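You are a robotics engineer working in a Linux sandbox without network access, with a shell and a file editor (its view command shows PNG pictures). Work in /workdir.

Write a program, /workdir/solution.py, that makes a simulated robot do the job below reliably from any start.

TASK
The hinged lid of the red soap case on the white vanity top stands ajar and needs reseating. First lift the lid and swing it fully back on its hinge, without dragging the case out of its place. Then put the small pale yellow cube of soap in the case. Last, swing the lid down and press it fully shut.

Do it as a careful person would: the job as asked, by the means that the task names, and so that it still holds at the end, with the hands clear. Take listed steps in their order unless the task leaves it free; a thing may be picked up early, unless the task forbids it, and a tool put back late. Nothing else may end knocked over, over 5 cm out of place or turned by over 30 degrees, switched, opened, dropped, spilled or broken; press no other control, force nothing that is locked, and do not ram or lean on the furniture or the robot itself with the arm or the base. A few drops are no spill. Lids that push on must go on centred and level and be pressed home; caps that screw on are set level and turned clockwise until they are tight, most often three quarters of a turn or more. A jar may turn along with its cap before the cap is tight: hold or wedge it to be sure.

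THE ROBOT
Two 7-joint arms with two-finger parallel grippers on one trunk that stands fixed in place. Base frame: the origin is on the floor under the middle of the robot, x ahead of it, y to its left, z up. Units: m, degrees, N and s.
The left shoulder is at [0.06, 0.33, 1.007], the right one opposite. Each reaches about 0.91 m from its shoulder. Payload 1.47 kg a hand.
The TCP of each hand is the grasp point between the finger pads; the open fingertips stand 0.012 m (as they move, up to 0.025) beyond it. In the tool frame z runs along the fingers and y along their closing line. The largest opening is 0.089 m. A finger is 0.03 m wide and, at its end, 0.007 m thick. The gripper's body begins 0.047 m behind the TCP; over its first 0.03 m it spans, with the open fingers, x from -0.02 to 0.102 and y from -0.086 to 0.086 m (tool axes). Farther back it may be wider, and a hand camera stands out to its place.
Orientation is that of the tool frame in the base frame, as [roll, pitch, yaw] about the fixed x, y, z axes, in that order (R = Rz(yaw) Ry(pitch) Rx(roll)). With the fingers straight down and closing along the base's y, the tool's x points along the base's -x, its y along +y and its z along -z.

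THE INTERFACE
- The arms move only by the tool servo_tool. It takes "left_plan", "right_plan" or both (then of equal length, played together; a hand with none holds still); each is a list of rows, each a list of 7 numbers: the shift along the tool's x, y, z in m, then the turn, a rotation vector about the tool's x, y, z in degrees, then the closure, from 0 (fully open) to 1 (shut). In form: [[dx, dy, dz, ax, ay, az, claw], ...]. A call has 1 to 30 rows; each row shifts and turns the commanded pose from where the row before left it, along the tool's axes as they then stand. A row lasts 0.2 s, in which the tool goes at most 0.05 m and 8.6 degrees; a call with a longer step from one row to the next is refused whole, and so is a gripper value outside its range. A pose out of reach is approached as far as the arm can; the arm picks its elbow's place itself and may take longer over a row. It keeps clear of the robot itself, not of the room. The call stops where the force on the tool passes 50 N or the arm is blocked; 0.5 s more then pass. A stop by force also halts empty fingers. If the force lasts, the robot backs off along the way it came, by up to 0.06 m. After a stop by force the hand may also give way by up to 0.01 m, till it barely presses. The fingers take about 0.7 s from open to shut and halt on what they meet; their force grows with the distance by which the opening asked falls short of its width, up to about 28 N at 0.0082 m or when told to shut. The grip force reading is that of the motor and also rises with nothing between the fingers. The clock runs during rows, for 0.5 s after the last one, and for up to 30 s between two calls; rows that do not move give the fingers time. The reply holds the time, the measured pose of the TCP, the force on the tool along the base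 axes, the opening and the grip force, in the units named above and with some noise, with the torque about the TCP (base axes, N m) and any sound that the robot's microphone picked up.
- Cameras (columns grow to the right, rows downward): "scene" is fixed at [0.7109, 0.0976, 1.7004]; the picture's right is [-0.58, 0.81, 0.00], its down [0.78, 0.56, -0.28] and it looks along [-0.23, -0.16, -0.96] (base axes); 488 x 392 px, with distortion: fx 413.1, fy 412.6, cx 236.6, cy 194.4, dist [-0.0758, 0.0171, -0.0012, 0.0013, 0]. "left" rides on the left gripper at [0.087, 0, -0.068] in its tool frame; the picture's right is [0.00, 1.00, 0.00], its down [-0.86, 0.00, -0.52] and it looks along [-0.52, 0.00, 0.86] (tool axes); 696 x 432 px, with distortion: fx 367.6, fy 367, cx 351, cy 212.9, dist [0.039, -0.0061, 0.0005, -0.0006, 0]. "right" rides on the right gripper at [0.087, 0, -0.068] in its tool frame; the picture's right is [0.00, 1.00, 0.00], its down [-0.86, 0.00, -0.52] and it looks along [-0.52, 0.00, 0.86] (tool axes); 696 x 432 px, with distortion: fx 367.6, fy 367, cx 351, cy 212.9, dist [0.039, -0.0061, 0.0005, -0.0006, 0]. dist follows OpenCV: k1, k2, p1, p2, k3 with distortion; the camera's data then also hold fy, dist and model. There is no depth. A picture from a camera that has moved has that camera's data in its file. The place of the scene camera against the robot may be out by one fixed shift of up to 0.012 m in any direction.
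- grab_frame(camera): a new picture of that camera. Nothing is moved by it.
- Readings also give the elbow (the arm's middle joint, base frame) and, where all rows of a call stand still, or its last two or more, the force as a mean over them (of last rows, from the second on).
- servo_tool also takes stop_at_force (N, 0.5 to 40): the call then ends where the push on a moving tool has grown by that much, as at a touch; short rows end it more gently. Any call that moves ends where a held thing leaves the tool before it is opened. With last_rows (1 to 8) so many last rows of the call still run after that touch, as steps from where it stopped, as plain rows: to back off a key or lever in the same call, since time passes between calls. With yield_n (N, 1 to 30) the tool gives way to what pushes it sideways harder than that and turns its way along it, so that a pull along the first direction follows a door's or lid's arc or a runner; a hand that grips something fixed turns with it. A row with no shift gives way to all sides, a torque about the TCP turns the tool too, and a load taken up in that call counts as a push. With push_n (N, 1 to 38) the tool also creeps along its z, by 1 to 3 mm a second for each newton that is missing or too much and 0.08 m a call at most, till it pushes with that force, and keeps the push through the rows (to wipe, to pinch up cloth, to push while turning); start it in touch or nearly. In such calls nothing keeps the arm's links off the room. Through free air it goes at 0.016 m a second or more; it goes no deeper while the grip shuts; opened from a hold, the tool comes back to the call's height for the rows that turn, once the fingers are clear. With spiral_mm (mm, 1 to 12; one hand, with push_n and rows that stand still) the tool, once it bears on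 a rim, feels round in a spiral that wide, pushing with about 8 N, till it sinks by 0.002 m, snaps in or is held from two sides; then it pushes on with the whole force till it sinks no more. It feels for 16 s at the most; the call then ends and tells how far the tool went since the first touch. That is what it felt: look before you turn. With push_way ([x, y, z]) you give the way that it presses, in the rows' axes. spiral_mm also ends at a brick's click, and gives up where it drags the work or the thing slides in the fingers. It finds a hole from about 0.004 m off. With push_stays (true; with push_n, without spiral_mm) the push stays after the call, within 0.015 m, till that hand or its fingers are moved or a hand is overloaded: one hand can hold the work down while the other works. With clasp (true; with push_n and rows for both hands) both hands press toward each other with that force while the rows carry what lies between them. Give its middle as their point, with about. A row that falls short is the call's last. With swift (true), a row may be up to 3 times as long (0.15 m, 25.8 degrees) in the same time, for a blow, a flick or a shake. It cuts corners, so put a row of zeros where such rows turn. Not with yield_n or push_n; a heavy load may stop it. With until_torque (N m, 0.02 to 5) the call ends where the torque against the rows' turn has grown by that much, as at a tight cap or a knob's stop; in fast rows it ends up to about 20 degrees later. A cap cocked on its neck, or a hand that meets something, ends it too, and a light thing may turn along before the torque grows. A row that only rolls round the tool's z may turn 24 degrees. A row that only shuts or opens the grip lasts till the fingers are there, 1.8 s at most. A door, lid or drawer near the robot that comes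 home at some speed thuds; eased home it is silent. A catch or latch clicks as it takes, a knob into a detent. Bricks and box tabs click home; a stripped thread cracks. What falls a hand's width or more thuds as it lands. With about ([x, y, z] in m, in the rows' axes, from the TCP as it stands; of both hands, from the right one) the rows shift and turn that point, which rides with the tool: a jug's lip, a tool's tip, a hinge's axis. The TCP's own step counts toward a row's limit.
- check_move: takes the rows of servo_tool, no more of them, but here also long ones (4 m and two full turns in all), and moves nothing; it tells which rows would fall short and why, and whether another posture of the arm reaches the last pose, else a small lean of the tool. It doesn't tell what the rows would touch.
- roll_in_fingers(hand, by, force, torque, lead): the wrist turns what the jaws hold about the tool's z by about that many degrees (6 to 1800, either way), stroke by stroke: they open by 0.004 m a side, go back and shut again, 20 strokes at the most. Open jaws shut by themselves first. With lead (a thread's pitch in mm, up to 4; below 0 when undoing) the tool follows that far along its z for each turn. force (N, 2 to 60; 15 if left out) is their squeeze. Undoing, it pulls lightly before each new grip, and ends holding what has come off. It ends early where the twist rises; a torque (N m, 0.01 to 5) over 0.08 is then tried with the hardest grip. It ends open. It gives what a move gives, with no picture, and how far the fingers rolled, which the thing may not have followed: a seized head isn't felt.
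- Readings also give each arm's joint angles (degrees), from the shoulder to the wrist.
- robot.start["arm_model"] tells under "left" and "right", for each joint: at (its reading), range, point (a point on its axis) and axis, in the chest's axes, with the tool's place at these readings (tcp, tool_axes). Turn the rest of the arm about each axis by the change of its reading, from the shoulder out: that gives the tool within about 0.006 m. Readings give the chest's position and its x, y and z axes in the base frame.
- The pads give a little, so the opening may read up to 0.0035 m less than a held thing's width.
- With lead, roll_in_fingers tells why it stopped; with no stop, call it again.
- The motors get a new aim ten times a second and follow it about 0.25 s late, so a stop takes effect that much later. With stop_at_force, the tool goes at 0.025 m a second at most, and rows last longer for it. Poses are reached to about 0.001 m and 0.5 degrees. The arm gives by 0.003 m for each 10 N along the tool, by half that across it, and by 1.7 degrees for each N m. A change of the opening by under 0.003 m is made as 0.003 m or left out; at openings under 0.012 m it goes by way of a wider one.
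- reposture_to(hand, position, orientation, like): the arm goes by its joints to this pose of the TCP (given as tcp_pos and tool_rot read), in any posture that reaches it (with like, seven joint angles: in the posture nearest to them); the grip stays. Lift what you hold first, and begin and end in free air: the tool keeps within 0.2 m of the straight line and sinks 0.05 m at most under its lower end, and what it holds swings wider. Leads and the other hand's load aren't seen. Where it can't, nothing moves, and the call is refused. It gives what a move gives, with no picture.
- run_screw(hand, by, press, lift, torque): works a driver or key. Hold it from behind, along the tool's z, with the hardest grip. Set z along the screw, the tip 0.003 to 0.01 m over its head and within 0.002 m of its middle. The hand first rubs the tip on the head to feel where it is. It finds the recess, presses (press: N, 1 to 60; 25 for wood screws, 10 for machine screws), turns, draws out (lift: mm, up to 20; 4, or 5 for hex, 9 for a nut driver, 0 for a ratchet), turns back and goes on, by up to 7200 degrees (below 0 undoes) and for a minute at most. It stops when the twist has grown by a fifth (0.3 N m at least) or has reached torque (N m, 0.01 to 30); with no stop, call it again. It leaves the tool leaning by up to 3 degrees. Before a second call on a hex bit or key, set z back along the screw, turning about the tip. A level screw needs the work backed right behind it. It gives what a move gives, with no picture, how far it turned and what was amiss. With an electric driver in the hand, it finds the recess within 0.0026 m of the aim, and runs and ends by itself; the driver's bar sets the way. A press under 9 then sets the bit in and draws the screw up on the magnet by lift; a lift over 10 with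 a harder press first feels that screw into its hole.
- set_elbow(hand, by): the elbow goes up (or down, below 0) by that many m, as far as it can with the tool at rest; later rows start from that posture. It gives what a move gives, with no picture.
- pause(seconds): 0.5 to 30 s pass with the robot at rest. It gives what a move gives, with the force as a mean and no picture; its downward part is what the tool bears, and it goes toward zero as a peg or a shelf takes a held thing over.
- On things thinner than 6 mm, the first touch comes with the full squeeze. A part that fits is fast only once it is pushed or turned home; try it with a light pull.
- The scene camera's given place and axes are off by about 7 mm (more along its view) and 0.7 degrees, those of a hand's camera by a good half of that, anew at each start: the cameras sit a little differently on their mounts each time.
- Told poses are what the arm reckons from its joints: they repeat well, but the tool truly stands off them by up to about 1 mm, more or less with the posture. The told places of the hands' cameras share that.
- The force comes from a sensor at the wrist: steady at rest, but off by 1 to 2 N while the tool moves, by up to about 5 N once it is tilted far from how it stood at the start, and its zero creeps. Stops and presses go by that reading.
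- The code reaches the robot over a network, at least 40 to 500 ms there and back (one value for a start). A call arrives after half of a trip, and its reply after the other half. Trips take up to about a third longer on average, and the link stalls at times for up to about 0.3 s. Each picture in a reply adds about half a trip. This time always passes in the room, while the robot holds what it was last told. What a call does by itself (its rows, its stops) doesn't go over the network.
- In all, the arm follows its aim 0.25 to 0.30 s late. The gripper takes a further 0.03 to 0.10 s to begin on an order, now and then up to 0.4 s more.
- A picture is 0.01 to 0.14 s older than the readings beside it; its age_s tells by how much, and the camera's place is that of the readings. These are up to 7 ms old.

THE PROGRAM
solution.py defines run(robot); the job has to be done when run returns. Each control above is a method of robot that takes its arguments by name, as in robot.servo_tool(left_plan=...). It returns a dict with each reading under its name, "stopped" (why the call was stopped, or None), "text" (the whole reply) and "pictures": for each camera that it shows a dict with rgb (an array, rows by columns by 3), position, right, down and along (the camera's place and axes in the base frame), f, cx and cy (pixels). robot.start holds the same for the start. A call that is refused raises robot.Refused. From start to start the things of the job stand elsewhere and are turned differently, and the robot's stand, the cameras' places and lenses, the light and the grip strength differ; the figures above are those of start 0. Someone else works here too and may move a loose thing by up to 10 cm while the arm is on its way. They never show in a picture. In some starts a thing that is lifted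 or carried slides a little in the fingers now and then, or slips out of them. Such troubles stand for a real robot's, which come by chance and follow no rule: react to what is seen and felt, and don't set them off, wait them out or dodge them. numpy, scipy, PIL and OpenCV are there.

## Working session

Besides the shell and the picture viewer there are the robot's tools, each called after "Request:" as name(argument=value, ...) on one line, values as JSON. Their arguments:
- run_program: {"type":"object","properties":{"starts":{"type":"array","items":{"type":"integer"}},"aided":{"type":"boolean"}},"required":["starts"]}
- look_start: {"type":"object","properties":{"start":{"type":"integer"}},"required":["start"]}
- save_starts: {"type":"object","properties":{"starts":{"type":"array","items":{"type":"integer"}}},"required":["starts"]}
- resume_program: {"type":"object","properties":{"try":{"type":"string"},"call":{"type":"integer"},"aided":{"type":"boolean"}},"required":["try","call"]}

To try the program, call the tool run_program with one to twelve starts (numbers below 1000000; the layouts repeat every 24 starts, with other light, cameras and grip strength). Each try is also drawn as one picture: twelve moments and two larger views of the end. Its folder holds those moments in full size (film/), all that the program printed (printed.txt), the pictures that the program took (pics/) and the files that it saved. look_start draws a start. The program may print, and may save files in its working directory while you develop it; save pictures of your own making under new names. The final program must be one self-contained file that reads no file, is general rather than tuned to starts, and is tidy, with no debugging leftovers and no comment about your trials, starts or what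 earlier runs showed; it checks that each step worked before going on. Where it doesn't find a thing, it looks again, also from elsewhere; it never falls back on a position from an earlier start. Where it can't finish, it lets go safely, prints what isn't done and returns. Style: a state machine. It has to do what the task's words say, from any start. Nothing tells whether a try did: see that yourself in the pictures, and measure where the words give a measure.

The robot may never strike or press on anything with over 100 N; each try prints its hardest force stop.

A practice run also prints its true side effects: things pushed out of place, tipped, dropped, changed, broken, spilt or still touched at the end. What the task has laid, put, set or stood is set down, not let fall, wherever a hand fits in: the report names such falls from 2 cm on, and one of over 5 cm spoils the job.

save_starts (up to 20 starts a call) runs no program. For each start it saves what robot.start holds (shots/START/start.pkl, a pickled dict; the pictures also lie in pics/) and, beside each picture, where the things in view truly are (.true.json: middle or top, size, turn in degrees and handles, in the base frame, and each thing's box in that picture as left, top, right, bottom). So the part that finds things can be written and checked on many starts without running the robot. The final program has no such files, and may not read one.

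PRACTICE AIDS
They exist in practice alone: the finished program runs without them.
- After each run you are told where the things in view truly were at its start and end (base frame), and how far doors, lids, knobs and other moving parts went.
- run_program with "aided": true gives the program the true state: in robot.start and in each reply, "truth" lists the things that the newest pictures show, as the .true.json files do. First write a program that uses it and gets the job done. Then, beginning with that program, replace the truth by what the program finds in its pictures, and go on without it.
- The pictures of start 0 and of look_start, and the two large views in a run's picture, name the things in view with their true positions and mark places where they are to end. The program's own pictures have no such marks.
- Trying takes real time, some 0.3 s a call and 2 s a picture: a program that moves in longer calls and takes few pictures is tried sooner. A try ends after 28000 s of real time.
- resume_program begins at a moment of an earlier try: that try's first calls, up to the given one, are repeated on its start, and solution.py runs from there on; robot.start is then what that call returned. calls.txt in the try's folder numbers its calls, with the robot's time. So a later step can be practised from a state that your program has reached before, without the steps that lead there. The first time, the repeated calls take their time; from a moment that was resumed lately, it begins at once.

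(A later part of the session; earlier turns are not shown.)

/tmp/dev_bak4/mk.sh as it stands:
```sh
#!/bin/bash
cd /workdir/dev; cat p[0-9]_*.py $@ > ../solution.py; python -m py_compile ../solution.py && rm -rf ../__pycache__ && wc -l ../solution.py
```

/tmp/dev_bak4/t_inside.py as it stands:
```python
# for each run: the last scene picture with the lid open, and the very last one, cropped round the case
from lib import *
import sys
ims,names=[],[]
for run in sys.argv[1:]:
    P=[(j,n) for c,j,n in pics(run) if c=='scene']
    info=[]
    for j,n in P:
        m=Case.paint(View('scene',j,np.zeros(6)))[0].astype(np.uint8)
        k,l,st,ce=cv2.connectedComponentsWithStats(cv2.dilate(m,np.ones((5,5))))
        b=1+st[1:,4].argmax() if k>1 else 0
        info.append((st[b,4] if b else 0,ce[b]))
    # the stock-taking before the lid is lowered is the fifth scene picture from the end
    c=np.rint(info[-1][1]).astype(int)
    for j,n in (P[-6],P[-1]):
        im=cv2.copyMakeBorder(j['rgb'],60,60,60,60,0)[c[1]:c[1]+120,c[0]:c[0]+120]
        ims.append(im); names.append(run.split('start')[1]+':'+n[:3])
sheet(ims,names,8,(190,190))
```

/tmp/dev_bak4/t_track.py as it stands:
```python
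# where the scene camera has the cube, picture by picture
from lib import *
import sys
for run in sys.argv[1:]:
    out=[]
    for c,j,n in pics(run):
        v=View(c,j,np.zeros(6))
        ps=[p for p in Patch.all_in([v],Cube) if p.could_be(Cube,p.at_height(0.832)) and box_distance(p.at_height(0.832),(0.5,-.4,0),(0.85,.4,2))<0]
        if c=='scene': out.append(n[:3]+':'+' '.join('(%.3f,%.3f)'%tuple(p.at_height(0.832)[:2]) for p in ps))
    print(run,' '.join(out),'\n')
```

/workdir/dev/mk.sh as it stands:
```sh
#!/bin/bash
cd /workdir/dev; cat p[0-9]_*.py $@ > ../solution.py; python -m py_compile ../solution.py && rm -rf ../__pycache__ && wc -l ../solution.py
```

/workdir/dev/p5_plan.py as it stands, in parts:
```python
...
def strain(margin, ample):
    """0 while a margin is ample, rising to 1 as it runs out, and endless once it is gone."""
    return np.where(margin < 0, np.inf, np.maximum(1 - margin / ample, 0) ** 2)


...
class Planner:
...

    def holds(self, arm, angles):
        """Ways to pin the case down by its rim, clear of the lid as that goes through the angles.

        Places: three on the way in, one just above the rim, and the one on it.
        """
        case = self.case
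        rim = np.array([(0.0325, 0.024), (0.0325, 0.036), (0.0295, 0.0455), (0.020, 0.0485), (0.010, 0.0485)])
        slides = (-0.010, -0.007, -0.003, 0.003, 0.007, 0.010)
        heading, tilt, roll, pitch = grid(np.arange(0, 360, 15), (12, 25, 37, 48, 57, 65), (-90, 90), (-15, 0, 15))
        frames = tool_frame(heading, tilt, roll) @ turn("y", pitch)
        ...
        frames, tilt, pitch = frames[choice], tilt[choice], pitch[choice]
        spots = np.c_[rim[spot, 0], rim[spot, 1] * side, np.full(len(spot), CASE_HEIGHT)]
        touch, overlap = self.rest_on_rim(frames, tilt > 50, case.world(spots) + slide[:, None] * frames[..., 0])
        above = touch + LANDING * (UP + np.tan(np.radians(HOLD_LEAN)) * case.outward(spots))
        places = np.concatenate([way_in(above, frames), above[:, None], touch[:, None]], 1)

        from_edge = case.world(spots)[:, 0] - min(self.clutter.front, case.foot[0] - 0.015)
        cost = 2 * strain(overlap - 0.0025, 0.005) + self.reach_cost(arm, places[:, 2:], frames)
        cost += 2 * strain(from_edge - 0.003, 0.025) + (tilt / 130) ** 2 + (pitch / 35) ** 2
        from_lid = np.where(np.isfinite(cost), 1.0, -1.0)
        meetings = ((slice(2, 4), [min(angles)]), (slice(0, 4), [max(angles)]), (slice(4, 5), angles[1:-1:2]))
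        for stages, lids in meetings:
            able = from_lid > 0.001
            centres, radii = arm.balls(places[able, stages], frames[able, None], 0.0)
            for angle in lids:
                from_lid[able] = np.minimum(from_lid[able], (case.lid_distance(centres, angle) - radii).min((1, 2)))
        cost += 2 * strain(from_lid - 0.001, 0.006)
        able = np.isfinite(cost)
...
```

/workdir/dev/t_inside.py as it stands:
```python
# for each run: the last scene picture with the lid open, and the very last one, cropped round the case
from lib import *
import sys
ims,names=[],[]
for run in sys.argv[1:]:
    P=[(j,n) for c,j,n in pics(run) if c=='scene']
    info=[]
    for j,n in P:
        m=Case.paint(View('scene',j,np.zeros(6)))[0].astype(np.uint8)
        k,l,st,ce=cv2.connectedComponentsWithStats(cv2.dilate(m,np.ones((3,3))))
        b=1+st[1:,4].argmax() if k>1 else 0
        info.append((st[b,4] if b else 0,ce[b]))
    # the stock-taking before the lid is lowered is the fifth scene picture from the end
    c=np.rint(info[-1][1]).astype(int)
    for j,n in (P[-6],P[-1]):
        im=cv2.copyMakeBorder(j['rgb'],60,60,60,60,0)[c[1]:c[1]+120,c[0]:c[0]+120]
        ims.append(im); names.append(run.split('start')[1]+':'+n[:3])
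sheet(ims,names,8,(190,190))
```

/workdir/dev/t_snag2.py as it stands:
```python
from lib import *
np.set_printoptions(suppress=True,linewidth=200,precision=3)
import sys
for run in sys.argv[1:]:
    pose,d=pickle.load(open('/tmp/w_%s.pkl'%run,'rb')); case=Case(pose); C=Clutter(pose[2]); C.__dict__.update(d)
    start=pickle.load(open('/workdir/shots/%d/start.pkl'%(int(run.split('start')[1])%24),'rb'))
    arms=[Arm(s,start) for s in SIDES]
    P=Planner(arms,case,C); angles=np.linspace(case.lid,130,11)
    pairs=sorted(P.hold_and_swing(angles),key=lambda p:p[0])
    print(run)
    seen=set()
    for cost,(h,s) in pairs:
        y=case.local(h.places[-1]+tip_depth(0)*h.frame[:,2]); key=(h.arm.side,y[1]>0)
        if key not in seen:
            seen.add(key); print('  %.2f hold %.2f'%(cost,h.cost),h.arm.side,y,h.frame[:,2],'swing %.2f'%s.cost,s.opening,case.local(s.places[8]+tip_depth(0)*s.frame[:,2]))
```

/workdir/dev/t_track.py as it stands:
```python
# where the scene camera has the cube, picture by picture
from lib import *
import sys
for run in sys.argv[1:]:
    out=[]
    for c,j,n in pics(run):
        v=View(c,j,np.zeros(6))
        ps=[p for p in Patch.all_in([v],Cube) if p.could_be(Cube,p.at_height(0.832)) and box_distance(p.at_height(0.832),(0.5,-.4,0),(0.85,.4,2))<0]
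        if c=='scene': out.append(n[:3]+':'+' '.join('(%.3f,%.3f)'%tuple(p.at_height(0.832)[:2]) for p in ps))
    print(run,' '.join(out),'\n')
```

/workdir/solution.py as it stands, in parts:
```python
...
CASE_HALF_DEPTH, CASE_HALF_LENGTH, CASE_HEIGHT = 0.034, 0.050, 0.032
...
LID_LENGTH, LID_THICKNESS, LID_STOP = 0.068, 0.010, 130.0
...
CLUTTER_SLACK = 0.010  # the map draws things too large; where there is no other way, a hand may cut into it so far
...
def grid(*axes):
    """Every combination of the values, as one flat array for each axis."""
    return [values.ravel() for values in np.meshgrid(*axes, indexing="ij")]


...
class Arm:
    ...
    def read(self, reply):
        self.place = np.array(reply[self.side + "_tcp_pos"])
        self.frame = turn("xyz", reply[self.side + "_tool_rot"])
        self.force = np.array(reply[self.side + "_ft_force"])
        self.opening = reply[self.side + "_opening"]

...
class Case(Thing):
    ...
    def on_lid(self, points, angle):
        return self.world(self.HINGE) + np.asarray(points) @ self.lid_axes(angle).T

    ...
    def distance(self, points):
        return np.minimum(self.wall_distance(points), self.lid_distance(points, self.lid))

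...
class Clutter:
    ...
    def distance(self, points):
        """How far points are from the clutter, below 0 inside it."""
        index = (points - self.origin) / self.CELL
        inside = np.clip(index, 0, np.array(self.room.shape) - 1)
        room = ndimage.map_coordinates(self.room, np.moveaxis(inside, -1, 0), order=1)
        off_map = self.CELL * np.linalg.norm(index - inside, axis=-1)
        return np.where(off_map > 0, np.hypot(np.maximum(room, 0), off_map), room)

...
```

```bash
cd /workdir/dev && python - <<'E'
def sub(f,a,b):
    s=open(f).read(); assert s.count(a)==1,(f,a,s.count(a)); open(f,'w').write(s.replace(a,b))
sub('p5_plan.py','''    def holds(self, arm, angles):
''','''    def snag_cost(self, spots, angle):
        """For spots on the rim: how well clutter that the lid meets at that angle could turn the case about them."""
        out, along = grid(np.linspace(0.02, LID_LENGTH, 5), np.linspace(-CASE_HALF_LENGTH, CASE_HALF_LENGTH, 11))
        depth = -self.clutter.distance(self.case.on_lid(np.c_[out, along, np.full(len(out), LID_THICKNESS)], angle))
        lever = np.abs(spots[:, 1] - along[depth.argmax()])
        return np.clip(depth.max() / CLUTTER_SLACK, 0, 1) ** 2 * lever / CASE_HALF_LENGTH

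    def holds(self, arm, angles):
''')
sub('p5_plan.py','''        cost += 2 * strain(from_edge - 0.003, 0.025) + (tilt / 130) ** 2 + (pitch / 35) ** 2
''','''        cost += 2 * strain(from_edge - 0.003, 0.025) + self.snag_cost(spots, angles[-1])
        cost += (tilt / 130) ** 2 + (pitch / 35) ** 2
''')
E
python t_snag2.py 043_start268 039_start148 039_start172 039_start220 038_start124 043_start153 040_start141 | grep -A1 start | grep -v '^--'; ./mk.sh; awk 'length>120' ../solution.py
```

```text
043_start268
  1.85 hold 0.97 left [ 0.03  -0.054  0.035] [ 0.135 -0.751 -0.646] swing 0.27 0.089 [-0.055  0.013  0.094]
039_start148
  1.48 hold 0.59 left [ 0.03  -0.054  0.035] [ 0.135 -0.751 -0.646] swing 0.26 0.089 [-0.056  0.013  0.095]
039_start172
  1.41 hold 0.54 left [ 0.03  -0.054  0.035] [ 0.135 -0.751 -0.646] swing 0.25 0.089 [-0.056  0.013  0.095]
039_start220
  1.64 hold 0.75 left [ 0.03  -0.054  0.035] [ 0.135 -0.751 -0.646] swing 0.26 0.089 [-0.056  0.013  0.095]
038_start124
  1.49 hold 0.59 left [ 0.03  -0.054  0.035] [ 0.135 -0.751 -0.646] swing 0.26 0.089 [-0.056  0.013  0.095]
043_start153
  1.04 hold 0.63 left [ 0.037 -0.016  0.033] [ 0.02  -0.483 -0.875] swing 0.20 0.089 [-0.056  0.013  0.103]
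040_start141
  0.34 hold 0.29 right [0.04  0.024 0.037] [ 0.785  0.453 -0.423] swing 0.05 0.0 [-0.003 -0.033  0.076]
1522 ../solution.py
```

Request:
run_program(starts=[292,316,340,364,177,165])

```text
start 292: the program ran to its end; ended at 614 s after 279 calls; force stops 0; side effects: none; picture: runs/044_start292/film.png
truly, at the start (base frame, m): soap case lid middle [0.649, -0.082, 0.875], turned to 29.8 degrees (shut 0.0, open 130.0); soap cube middle [0.57, -0.208, 0.832], turned -86.0 degrees; soap case middle [0.65, -0.075, 0.836], turned 168.0 degrees; drinking glass middle [0.569, 0.34, 0.868], turned -90.0 degrees; hair dryer middle [0.749, -0.221, 0.852], turned -90.0 degrees; hair dryer switch middle [0.744, -0.262, 0.872], turned to -9.0 degrees (shut -9.0, open 9.0); hair roller middle [0.689, 0.3, 0.851], turned -90.0 degrees
truly, at the end (base frame, m): soap case lid middle [0.65, -0.078, 0.858], turned to -0.0 degrees (shut 0.0, open 130.0); soap case middle [0.65, -0.079, 0.836], turned 169.0 degrees; brush head middle [0.678, 0.52, 1.032], turned to -0.0 degrees (shut 0.0, open 360.0); drinking glass middle [0.569, 0.34, 0.868], turned -90.0 degrees; toothbrush button middle [0.674, 0.52, 0.91], slid to -0.0 (shut 0.0, open 0.003)
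truly, parts that move: soap case lid turns from 0 (shut) to 130 (open) degrees: 29.8 at the start, -0 to 130 on the way, -0 at the end; hair dryer switch turns from -9 (shut) to 9 (open) degrees: -9 at the start, -9 to -9 on the way, -9 at the end; brush head turns from 0 (shut) to 360 (open) degrees: -0 at the start, -0 to -0 on the way, -0 at the end; toothbrush button slides from 0 (shut) to 3 (open) mm: -0 at the start, -0 to -0 on the way, -0 at the end; charger contact lid turns from 0 (shut) to 100 (open) degrees: 100 at the start, 100 to 100 on the way, 100 at the end; vaporiser switch turns from -9 (shut) to 9 (open) degrees: -9 at the start, -9 to -9 on the way, -9 at the end; roller heater switch turns from -9 (shut) to 9 (open) degrees: -9 at the start, -9 to -9 on the way, -9 at the end; vanity top right drawer slides from 0 (shut) to 362 (open) mm: 0 at the start, 0 to 0 on the way, 0 at the end
Setback in taking the soap: the cube does not show where it was
Done: the lid was swung back, the soap is in the case and the lid is shut.

start 316: the program ran to its end; ended at 799 s after 445 calls; force stops 0; side effects: none; picture: runs/044_start316/film.png
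truly, at the start (base frame, m): soap case lid middle [0.649, -0.082, 0.875], turned to 29.8 degrees (shut 0.0, open 130.0); soap cube middle [0.57, -0.208, 0.832], turned -86.0 degrees; soap case middle [0.65, -0.075, 0.836], turned 168.0 degrees; drinking glass middle [0.569, 0.34, 0.868], turned -90.0 degrees; hair dryer middle [0.749, -0.221, 0.852], turned -90.0 degrees; hair dryer switch middle [0.744, -0.262, 0.872], turned to -9.0 degrees (shut -9.0, open 9.0); hair roller middle [0.689, 0.3, 0.851], turned -90.0 degrees
truly, at the end (base frame, m): soap case lid middle [0.653, -0.08, 0.858], turned to -0.0 degrees (shut 0.0, open 130.0); soap case middle [0.653, -0.08, 0.836], turned 169.0 degrees; brush head middle [0.678, 0.52, 1.032], turned to -0.0 degrees (shut 0.0, open 360.0); drinking glass middle [0.569, 0.34, 0.868], turned -90.0 degrees; toothbrush button middle [0.674, 0.52, 0.91], slid to -0.0 (shut 0.0, open 0.003)
truly, parts that move: soap case lid turns from 0 (shut) to 130 (open) degrees: 29.8 at the start, 0 to 130 on the way, -0 at the end; hair dryer switch turns from -9 (shut) to 9 (open) degrees: -9 at the start, -9 to -9 on the way, -9 at the end; brush head turns from 0 (shut) to 360 (open) degrees: -0 at the start, -0 to -0 on the way, -0 at the end; toothbrush button slides from 0 (shut) to 3 (open) mm: -0 at the start, -0 to -0 on the way, -0 at the end; charger contact lid turns from 0 (shut) to 100 (open) degrees: 100 at the start, 100 to 100 on the way, 100 at the end; vaporiser switch turns from -9 (shut) to 9 (open) degrees: -9 at the start, -9 to -9 on the way, -9 at the end; roller heater switch turns from -9 (shut) to 9 (open) degrees: -9 at the start, -9 to -9 on the way, -9 at the end; vanity top right drawer slides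 from 0 (shut) to 362 (open) mm: 0 at the start, 0 to 0 on the way, 0 at the end
Setback in taking the soap: the cube does not show where it was
Done: the lid was swung back, the soap is in the case and the lid is shut.

start 340: the program ran to its end; ended at 395 s after 223 calls; force stops 0; side effects: none; picture: runs/044_start340/film.png
truly, at the start (base frame, m): soap case lid middle [0.649, -0.082, 0.875], turned to 29.8 degrees (shut 0.0, open 130.0); soap cube middle [0.57, -0.208, 0.832], turned -86.0 degrees; soap case middle [0.65, -0.075, 0.836], turned 168.0 degrees; hair dryer middle [0.749, -0.221, 0.852], turned -90.0 degrees; hair dryer switch middle [0.744, -0.262, 0.872], turned to -9.0 degrees (shut -9.0, open 9.0); drinking glass middle [0.569, 0.34, 0.868], turned -90.0 degrees
truly, at the end (base frame, m): soap case lid middle [0.652, -0.077, 0.858], turned to -0.0 degrees (shut 0.0, open 130.0); soap case middle [0.652, -0.077, 0.836], turned 169.0 degrees; brush head middle [0.678, 0.52, 1.032], turned to -0.0 degrees (shut 0.0, open 360.0); drinking glass middle [0.569, 0.34, 0.868], turned -90.0 degrees; toothbrush button middle [0.674, 0.52, 0.91], slid to -0.0 (shut 0.0, open 0.003)
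truly, parts that move: soap case lid turns from 0 (shut) to 130 (open) degrees: 29.8 at the start, -0 to 130 on the way, -0 at the end; hair dryer switch turns from -9 (shut) to 9 (open) degrees: -9 at the start, -9 to -9 on the way, -9 at the end; toothbrush button slides from 0 (shut) to 3 (open) mm: -0 at the start, -0 to -0 on the way, -0 at the end; brush head turns from 0 (shut) to 360 (open) degrees: -0 at the start, -0 to -0 on the way, -0 at the end; charger contact lid turns from 0 (shut) to 100 (open) degrees: 100 at the start, 100 to 100 on the way, 100 at the end; vaporiser switch turns from -9 (shut) to 9 (open) degrees: -9 at the start, -9 to -9 on the way, -9 at the end; roller heater switch turns from -9 (shut) to 9 (open) degrees: -9 at the start, -9 to -9 on the way, -9 at the end; vanity top right drawer slides from 0 (shut) to 362 (open) mm: 0 at the start, 0 to 0 on the way, 0 at the end
Done: the lid was swung back, the soap is in the case and the lid is shut.

start 364: the program ran to its end; ended at 546 s after 282 calls; force stops 0; side effects: none; picture: runs/044_start364/film.png
truly, at the start (base frame, m): soap case lid middle [0.649, -0.082, 0.875], turned to 29.8 degrees (shut 0.0, open 130.0); soap cube middle [0.57, -0.208, 0.832], turned -86.0 degrees; soap case middle [0.65, -0.075, 0.836], turned 168.0 degrees; drinking glass middle [0.569, 0.34, 0.868], turned -90.0 degrees; hair dryer middle [0.749, -0.221, 0.852], turned -90.0 degrees; hair dryer switch middle [0.744, -0.262, 0.872], turned to -9.0 degrees (shut -9.0, open 9.0)
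truly, at the end (base frame, m): soap case lid middle [0.649, -0.077, 0.858], turned to -0.0 degrees (shut 0.0, open 130.0); soap case middle [0.649, -0.077, 0.836], turned 168.0 degrees; brush head middle [0.678, 0.52, 1.032], turned to -0.0 degrees (shut 0.0, open 360.0); drinking glass middle [0.569, 0.34, 0.868], turned -90.0 degrees; toothbrush button middle [0.674, 0.52, 0.91], slid to -0.0 (shut 0.0, open 0.003)
truly, parts that move: soap case lid turns from 0 (shut) to 130 (open) degrees: 29.8 at the start, -0 to 130 on the way, -0 at the end; hair dryer switch turns from -9 (shut) to 9 (open) degrees: -9 at the start, -9 to -9 on the way, -9 at the end; brush head turns from 0 (shut) to 360 (open) degrees: -0 at the start, -0 to -0 on the way, -0 at the end; toothbrush button slides from 0 (shut) to 3 (open) mm: -0 at the start, -0 to -0 on the way, -0 at the end; charger contact lid turns from 0 (shut) to 100 (open) degrees: 100 at the start, 100 to 100 on the way, 100 at the end; vaporiser switch turns from -9 (shut) to 9 (open) degrees: -9 at the start, -9 to -9 on the way, -9 at the end; roller heater switch turns from -9 (shut) to 9 (open) degrees: -9 at the start, -9 to -9 on the way, -9 at the end; vanity top right drawer slides from 0 (shut) to 362 (open) mm: 0 at the start, 0 to 0 on the way, 0 at the end
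Setback in taking the soap: the cube does not show where it was
Done: the lid was swung back, the soap is in the case and the lid is shut.

start 177: the program ran to its end; ended at 529 s after 279 calls; force stops 0; side effects: none; picture: runs/044_start177/film.png
truly, at the start (base frame, m): soap case lid middle [0.739, 0.026, 0.875], turned to 29.8 degrees (shut 0.0, open 130.0); soap cube middle [0.564, -0.214, 0.832], turned 140.0 degrees; soap case middle [0.734, 0.031, 0.836], turned -136.0 degrees; drinking glass middle [0.569, 0.34, 0.868], turned -90.0 degrees; hair roller middle [0.689, 0.3, 0.851], turned -90.0 degrees; mosquito mat middle [0.749, 0.12, 0.822], turned -75.0 degrees
truly, at the end (base frame, m): soap case lid middle [0.74, 0.028, 0.858], turned to -0.0 degrees (shut 0.0, open 130.0); soap case middle [0.74, 0.028, 0.836], turned -136.0 degrees; brush head middle [0.678, 0.52, 1.032], turned to -0.0 degrees (shut 0.0, open 360.0); drinking glass middle [0.569, 0.34, 0.868], turned -90.0 degrees; toothbrush button middle [0.674, 0.52, 0.91], slid to -0.0 (shut 0.0, open 0.003)
truly, parts that move: soap case lid turns from 0 (shut) to 130 (open) degrees: 29.8 at the start, -0 to 130 on the way, -0 at the end; brush head turns from 0 (shut) to 360 (open) degrees: -0 at the start, -0 to -0 on the way, -0 at the end; toothbrush button slides from 0 (shut) to 3 (open) mm: -0 at the start, -0 to -0 on the way, -0 at the end; vaporiser switch turns from -9 (shut) to 9 (open) degrees: -9 at the start, -9 to -9 on the way, -9 at the end; roller heater switch turns from -9 (shut) to 9 (open) degrees: -9 at the start, -9 to -9 on the way, -9 at the end; charger contact lid turns from 0 (shut) to 100 (open) degrees: 100 at the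 start, 100 to 100 on the way, 100 at the end; hair dryer switch turns from -9 (shut) to 9 (open) degrees: -9 at the start, -9 to -9 on the way, -9 at the end; vanity top right drawer slides from 0 (shut) to 362 (open) mm: 0 at the start, 0 to 0 on the way, 0 at the end
Setback in taking the soap: the cube does not show where it was
Done: the lid was swung back, the soap is in the case and the lid is shut.

start 165: the program ran to its end; ended at 397 s after 221 calls; force stops 0; side effects: none; picture: runs/044_start165/film.png
truly, at the start (base frame, m): soap case lid middle [0.691, -0.115, 0.875], turned to 29.8 degrees (shut 0.0, open 130.0); soap cube middle [0.735, -0.016, 0.832], turned -63.0 degrees; soap case middle [0.686, -0.11, 0.836], turned -135.0 degrees; drinking glass middle [0.569, 0.29, 0.868], turned -90.0 degrees; hair dryer middle [0.749, -0.271, 0.852], turned -90.0 degrees; hair dryer switch middle [0.744, -0.312, 0.872], turned to -9.0 degrees (shut -9.0, open 9.0); hair roller middle [0.689, 0.25, 0.851], turned -90.0 degrees
truly, at the end (base frame, m): soap case lid middle [0.69, -0.113, 0.858], turned to -0.0 degrees (shut 0.0, open 130.0); soap case middle [0.69, -0.113, 0.836], turned -134.0 degrees; brush head middle [0.678, 0.47, 1.032], turned to -0.0 degrees (shut 0.0, open 360.0); drinking glass middle [0.569, 0.29, 0.868], turned -90.0 degrees; toothbrush button middle [0.674, 0.47, 0.91], slid to -0.0 (shut 0.0, open 0.003)
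truly, parts that move: soap case lid turns from 0 (shut) to 130 (open) degrees: 29.8 at the start, -0 to 130 on the way, -0 at the end; hair dryer switch turns from -9 (shut) to 9 (open) degrees: -9 at the start, -9 to -9 on the way, -9 at the end; toothbrush button slides from 0 (shut) to 3 (open) mm: -0 at the start, -0 to -0 on the way, -0 at the end; brush head turns from 0 (shut) to 360 (open) degrees: -0 at the start, -0 to -0 on the way, -0 at the end; charger contact lid turns from 0 (shut) to 100 (open) degrees: 100 at the start, 100 to 100 on the way, 100 at the end; vaporiser switch turns from -9 (shut) to 9 (open) degrees: -9 at the start, -9 to -9 on the way, -9 at the end; roller heater switch turns from -9 (shut) to 9 (open) degrees: -9 at the start, -9 to -9 on the way, -9 at the end; vanity top right drawer slides from 0 (shut) to 362 (open) mm: 0 at the start, 0 to 0 on the way, 0 at the end
Done: the lid was swung back, the soap is in the case and the lid is shut.
```

```bash
cd /workdir/dev && ls; wc -l ../solution.py; ls ../runs | tail -20; python t_inside.py $(cd ../runs; ls -d 044_*); python t_track.py $(cd ../runs; ls -d 044_*)
```

```text
colours.py
dbg.py
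dbg2.py
dbg3.py
dbg4.py
dbg5.py
e1.py
e2.py
e3.py
e4.py
explib.py
geofit.py
handview.py
lib.py
mk.sh
mkworlds.py
p1_base.py
p2_things.py
p3_vision.py
p4_room.py
p5_plan.py
p6_task.py
relayout.py
t_a.py
t_aside.py
t_brk.py
t_case.py
t_col.py
t_cube.py
t_cubes.py
t_dbg.py
t_dbg2.py
t_front.py
t_hue.py
t_inside.py
t_log.py
t_map.py
t_near.py
t_ov.py
t_paint.py
t_plan.py
t_rand.py
t_reg.py
t_rel.py
t_replay.py
t_route.py
t_shape.py
t_sheet.py
t_snag.py
t_snag2.py
t_top.py
t_track.py
t_z.py
t_z2.py
1522 ../solution.py
041_start132
042_start132
043_start144
043_start145
043_start146
043_start147
043_start149
043_start150
043_start151
043_start152
043_start153
043_start154
043_start155
043_start268
044_start165
044_start177
044_start292
044_start316
044_start340
044_start364
044_start165 000:(0.721,-0.013) 013:(0.721,-0.013) 055:(0.721,-0.013) (0.679,0.266) 067:(0.721,-0.013) (0.678,0.268) 103:(0.721,-0.014) (0.679,0.267) 114:(0.721,-0.013) (0.680,0.267) 136: 162:(0.673,-0.106) 173:(0.673,-0.106) (0.675,0.263) 184:(0.677,-0.108) (0.678,0.268) 217:(0.680,0.267) 225: 251: 

044_start177 000:(0.689,0.321) (0.564,-0.206) 013:(0.690,0.320) (0.564,-0.206) 057:(0.564,-0.206) 069:(0.564,-0.206) 105:(0.689,0.320) (0.564,-0.206) 116:(0.690,0.319) (0.564,-0.206) 143:(0.690,0.319) (0.600,-0.121) 181:(0.689,0.320) (0.600,-0.121) 202:(0.689,0.321) 228:(0.689,0.320) (0.730,0.026) 238:(0.689,0.323) (0.730,0.026) 248:(0.688,0.323) (0.732,0.026) 280:(0.690,0.320) 288:(0.687,0.323) 313:(0.689,0.320) 

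044_start292 000:(0.715,0.315) (0.590,-0.209) 014:(0.716,0.318) (0.590,-0.209) 058:(0.590,-0.209) 071:(0.713,0.317) (0.589,-0.209) 107:(0.716,0.318) (0.590,-0.209) 118:(0.590,-0.209) 145:(0.714,0.319) (0.626,-0.253) 183:(0.715,0.316) (0.626,-0.253) 204:(0.714,0.319) 230:(0.716,0.317) (0.658,-0.081) 240:(0.716,0.318) (0.659,-0.080) 250:(0.714,0.316) (0.661,-0.084) 282:(0.716,0.318) 290:(0.715,0.317) 314:(0.715,0.313) 

044_start316 000:(0.702,0.318) (0.574,-0.203) 013:(0.702,0.319) (0.574,-0.203) 056:(0.574,-0.203) 069:(0.699,0.322) (0.574,-0.203) 105:(0.703,0.318) (0.574,-0.203) 116:(0.702,0.318) (0.574,-0.203) 142:(0.702,0.319) 180:(0.699,0.318) 191:(0.699,0.322) 224:(0.702,0.318) (0.628,-0.164) 234:(0.702,0.319) (0.628,-0.164) 264:(0.702,0.318) (0.578,-0.250) 300:(0.699,0.320) (0.577,-0.250) 310:(0.700,0.320) 342:(0.702,0.319) (0.577,-0.250) 352:(0.703,0.318) (0.577,-0.251) 374:(0.702,0.318) 399:(0.702,0.320) (0.657,-0.075) 409:(0.699,0.320) (0.657,-0.074) 420:(0.699,0.322) (0.660,-0.077) 451:(0.702,0.319) 459:(0.702,0.320) 484:(0.702,0.318) 

044_start340 000:(0.683,0.307) (0.566,-0.219) 013:(0.681,0.304) (0.566,-0.219) 055:(0.566,-0.219) 068:(0.681,0.308) (0.566,-0.219) 105:(0.684,0.307) (0.565,-0.219) 116:(0.683,0.307) (0.566,-0.219) 138:(0.682,0.303) 164:(0.683,0.302) (0.644,-0.087) 175:(0.682,0.304) (0.643,-0.087) 186:(0.682,0.307) (0.645,-0.091) 220:(0.683,0.309) 228:(0.683,0.309) 253:(0.684,0.302) 

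044_start364 000:(0.559,-0.204) 013:(0.559,-0.203) 057:(0.559,-0.204) 070:(0.559,-0.204) 106:(0.558,-0.203) 117:(0.558,-0.203) 144:(0.556,-0.272) 182:(0.556,-0.272) 203: 229:(0.637,-0.073) 239:(0.637,-0.073) 249: 281: 290: 316: 
```

View /workdir/view/sheet.png

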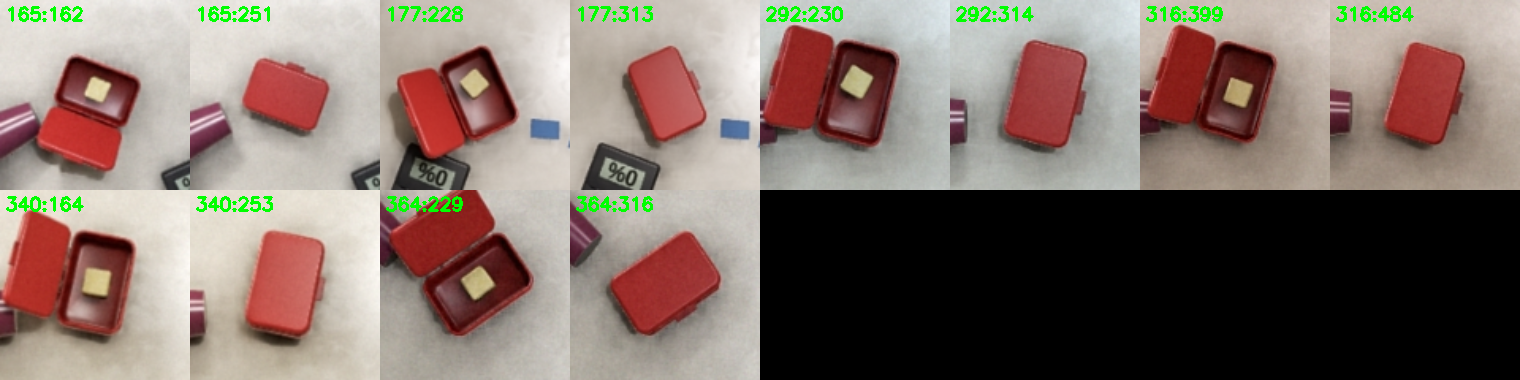

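```bash
cd /workdir; ls -la view/sheet.png; for r in runs/044_*; do echo "== $r"; cat $r/printed.txt; done
```

```text
-rw-r--r-- 1 agent agent 570781 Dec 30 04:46 view/sheet.png
== runs/044_start165
Done: the lid was swung back, the soap is in the case and the lid is shut.
== runs/044_start177
Setback in taking the soap: the cube does not show where it was
Done: the lid was swung back, the soap is in the case and the lid is shut.
== runs/044_start292
Setback in taking the soap: the cube does not show where it was
Done: the lid was swung back, the soap is in the case and the lid is shut.
== runs/044_start316
Setback in taking the soap: the cube does not show where it was
Done: the lid was swung back, the soap is in the case and the lid is shut.
== runs/044_start340
Done: the lid was swung back, the soap is in the case and the lid is shut.
== runs/044_start364
Setback in taking the soap: the cube does not show where it was
Done: the lid was swung back, the soap is in the case and the lid is shut.
```

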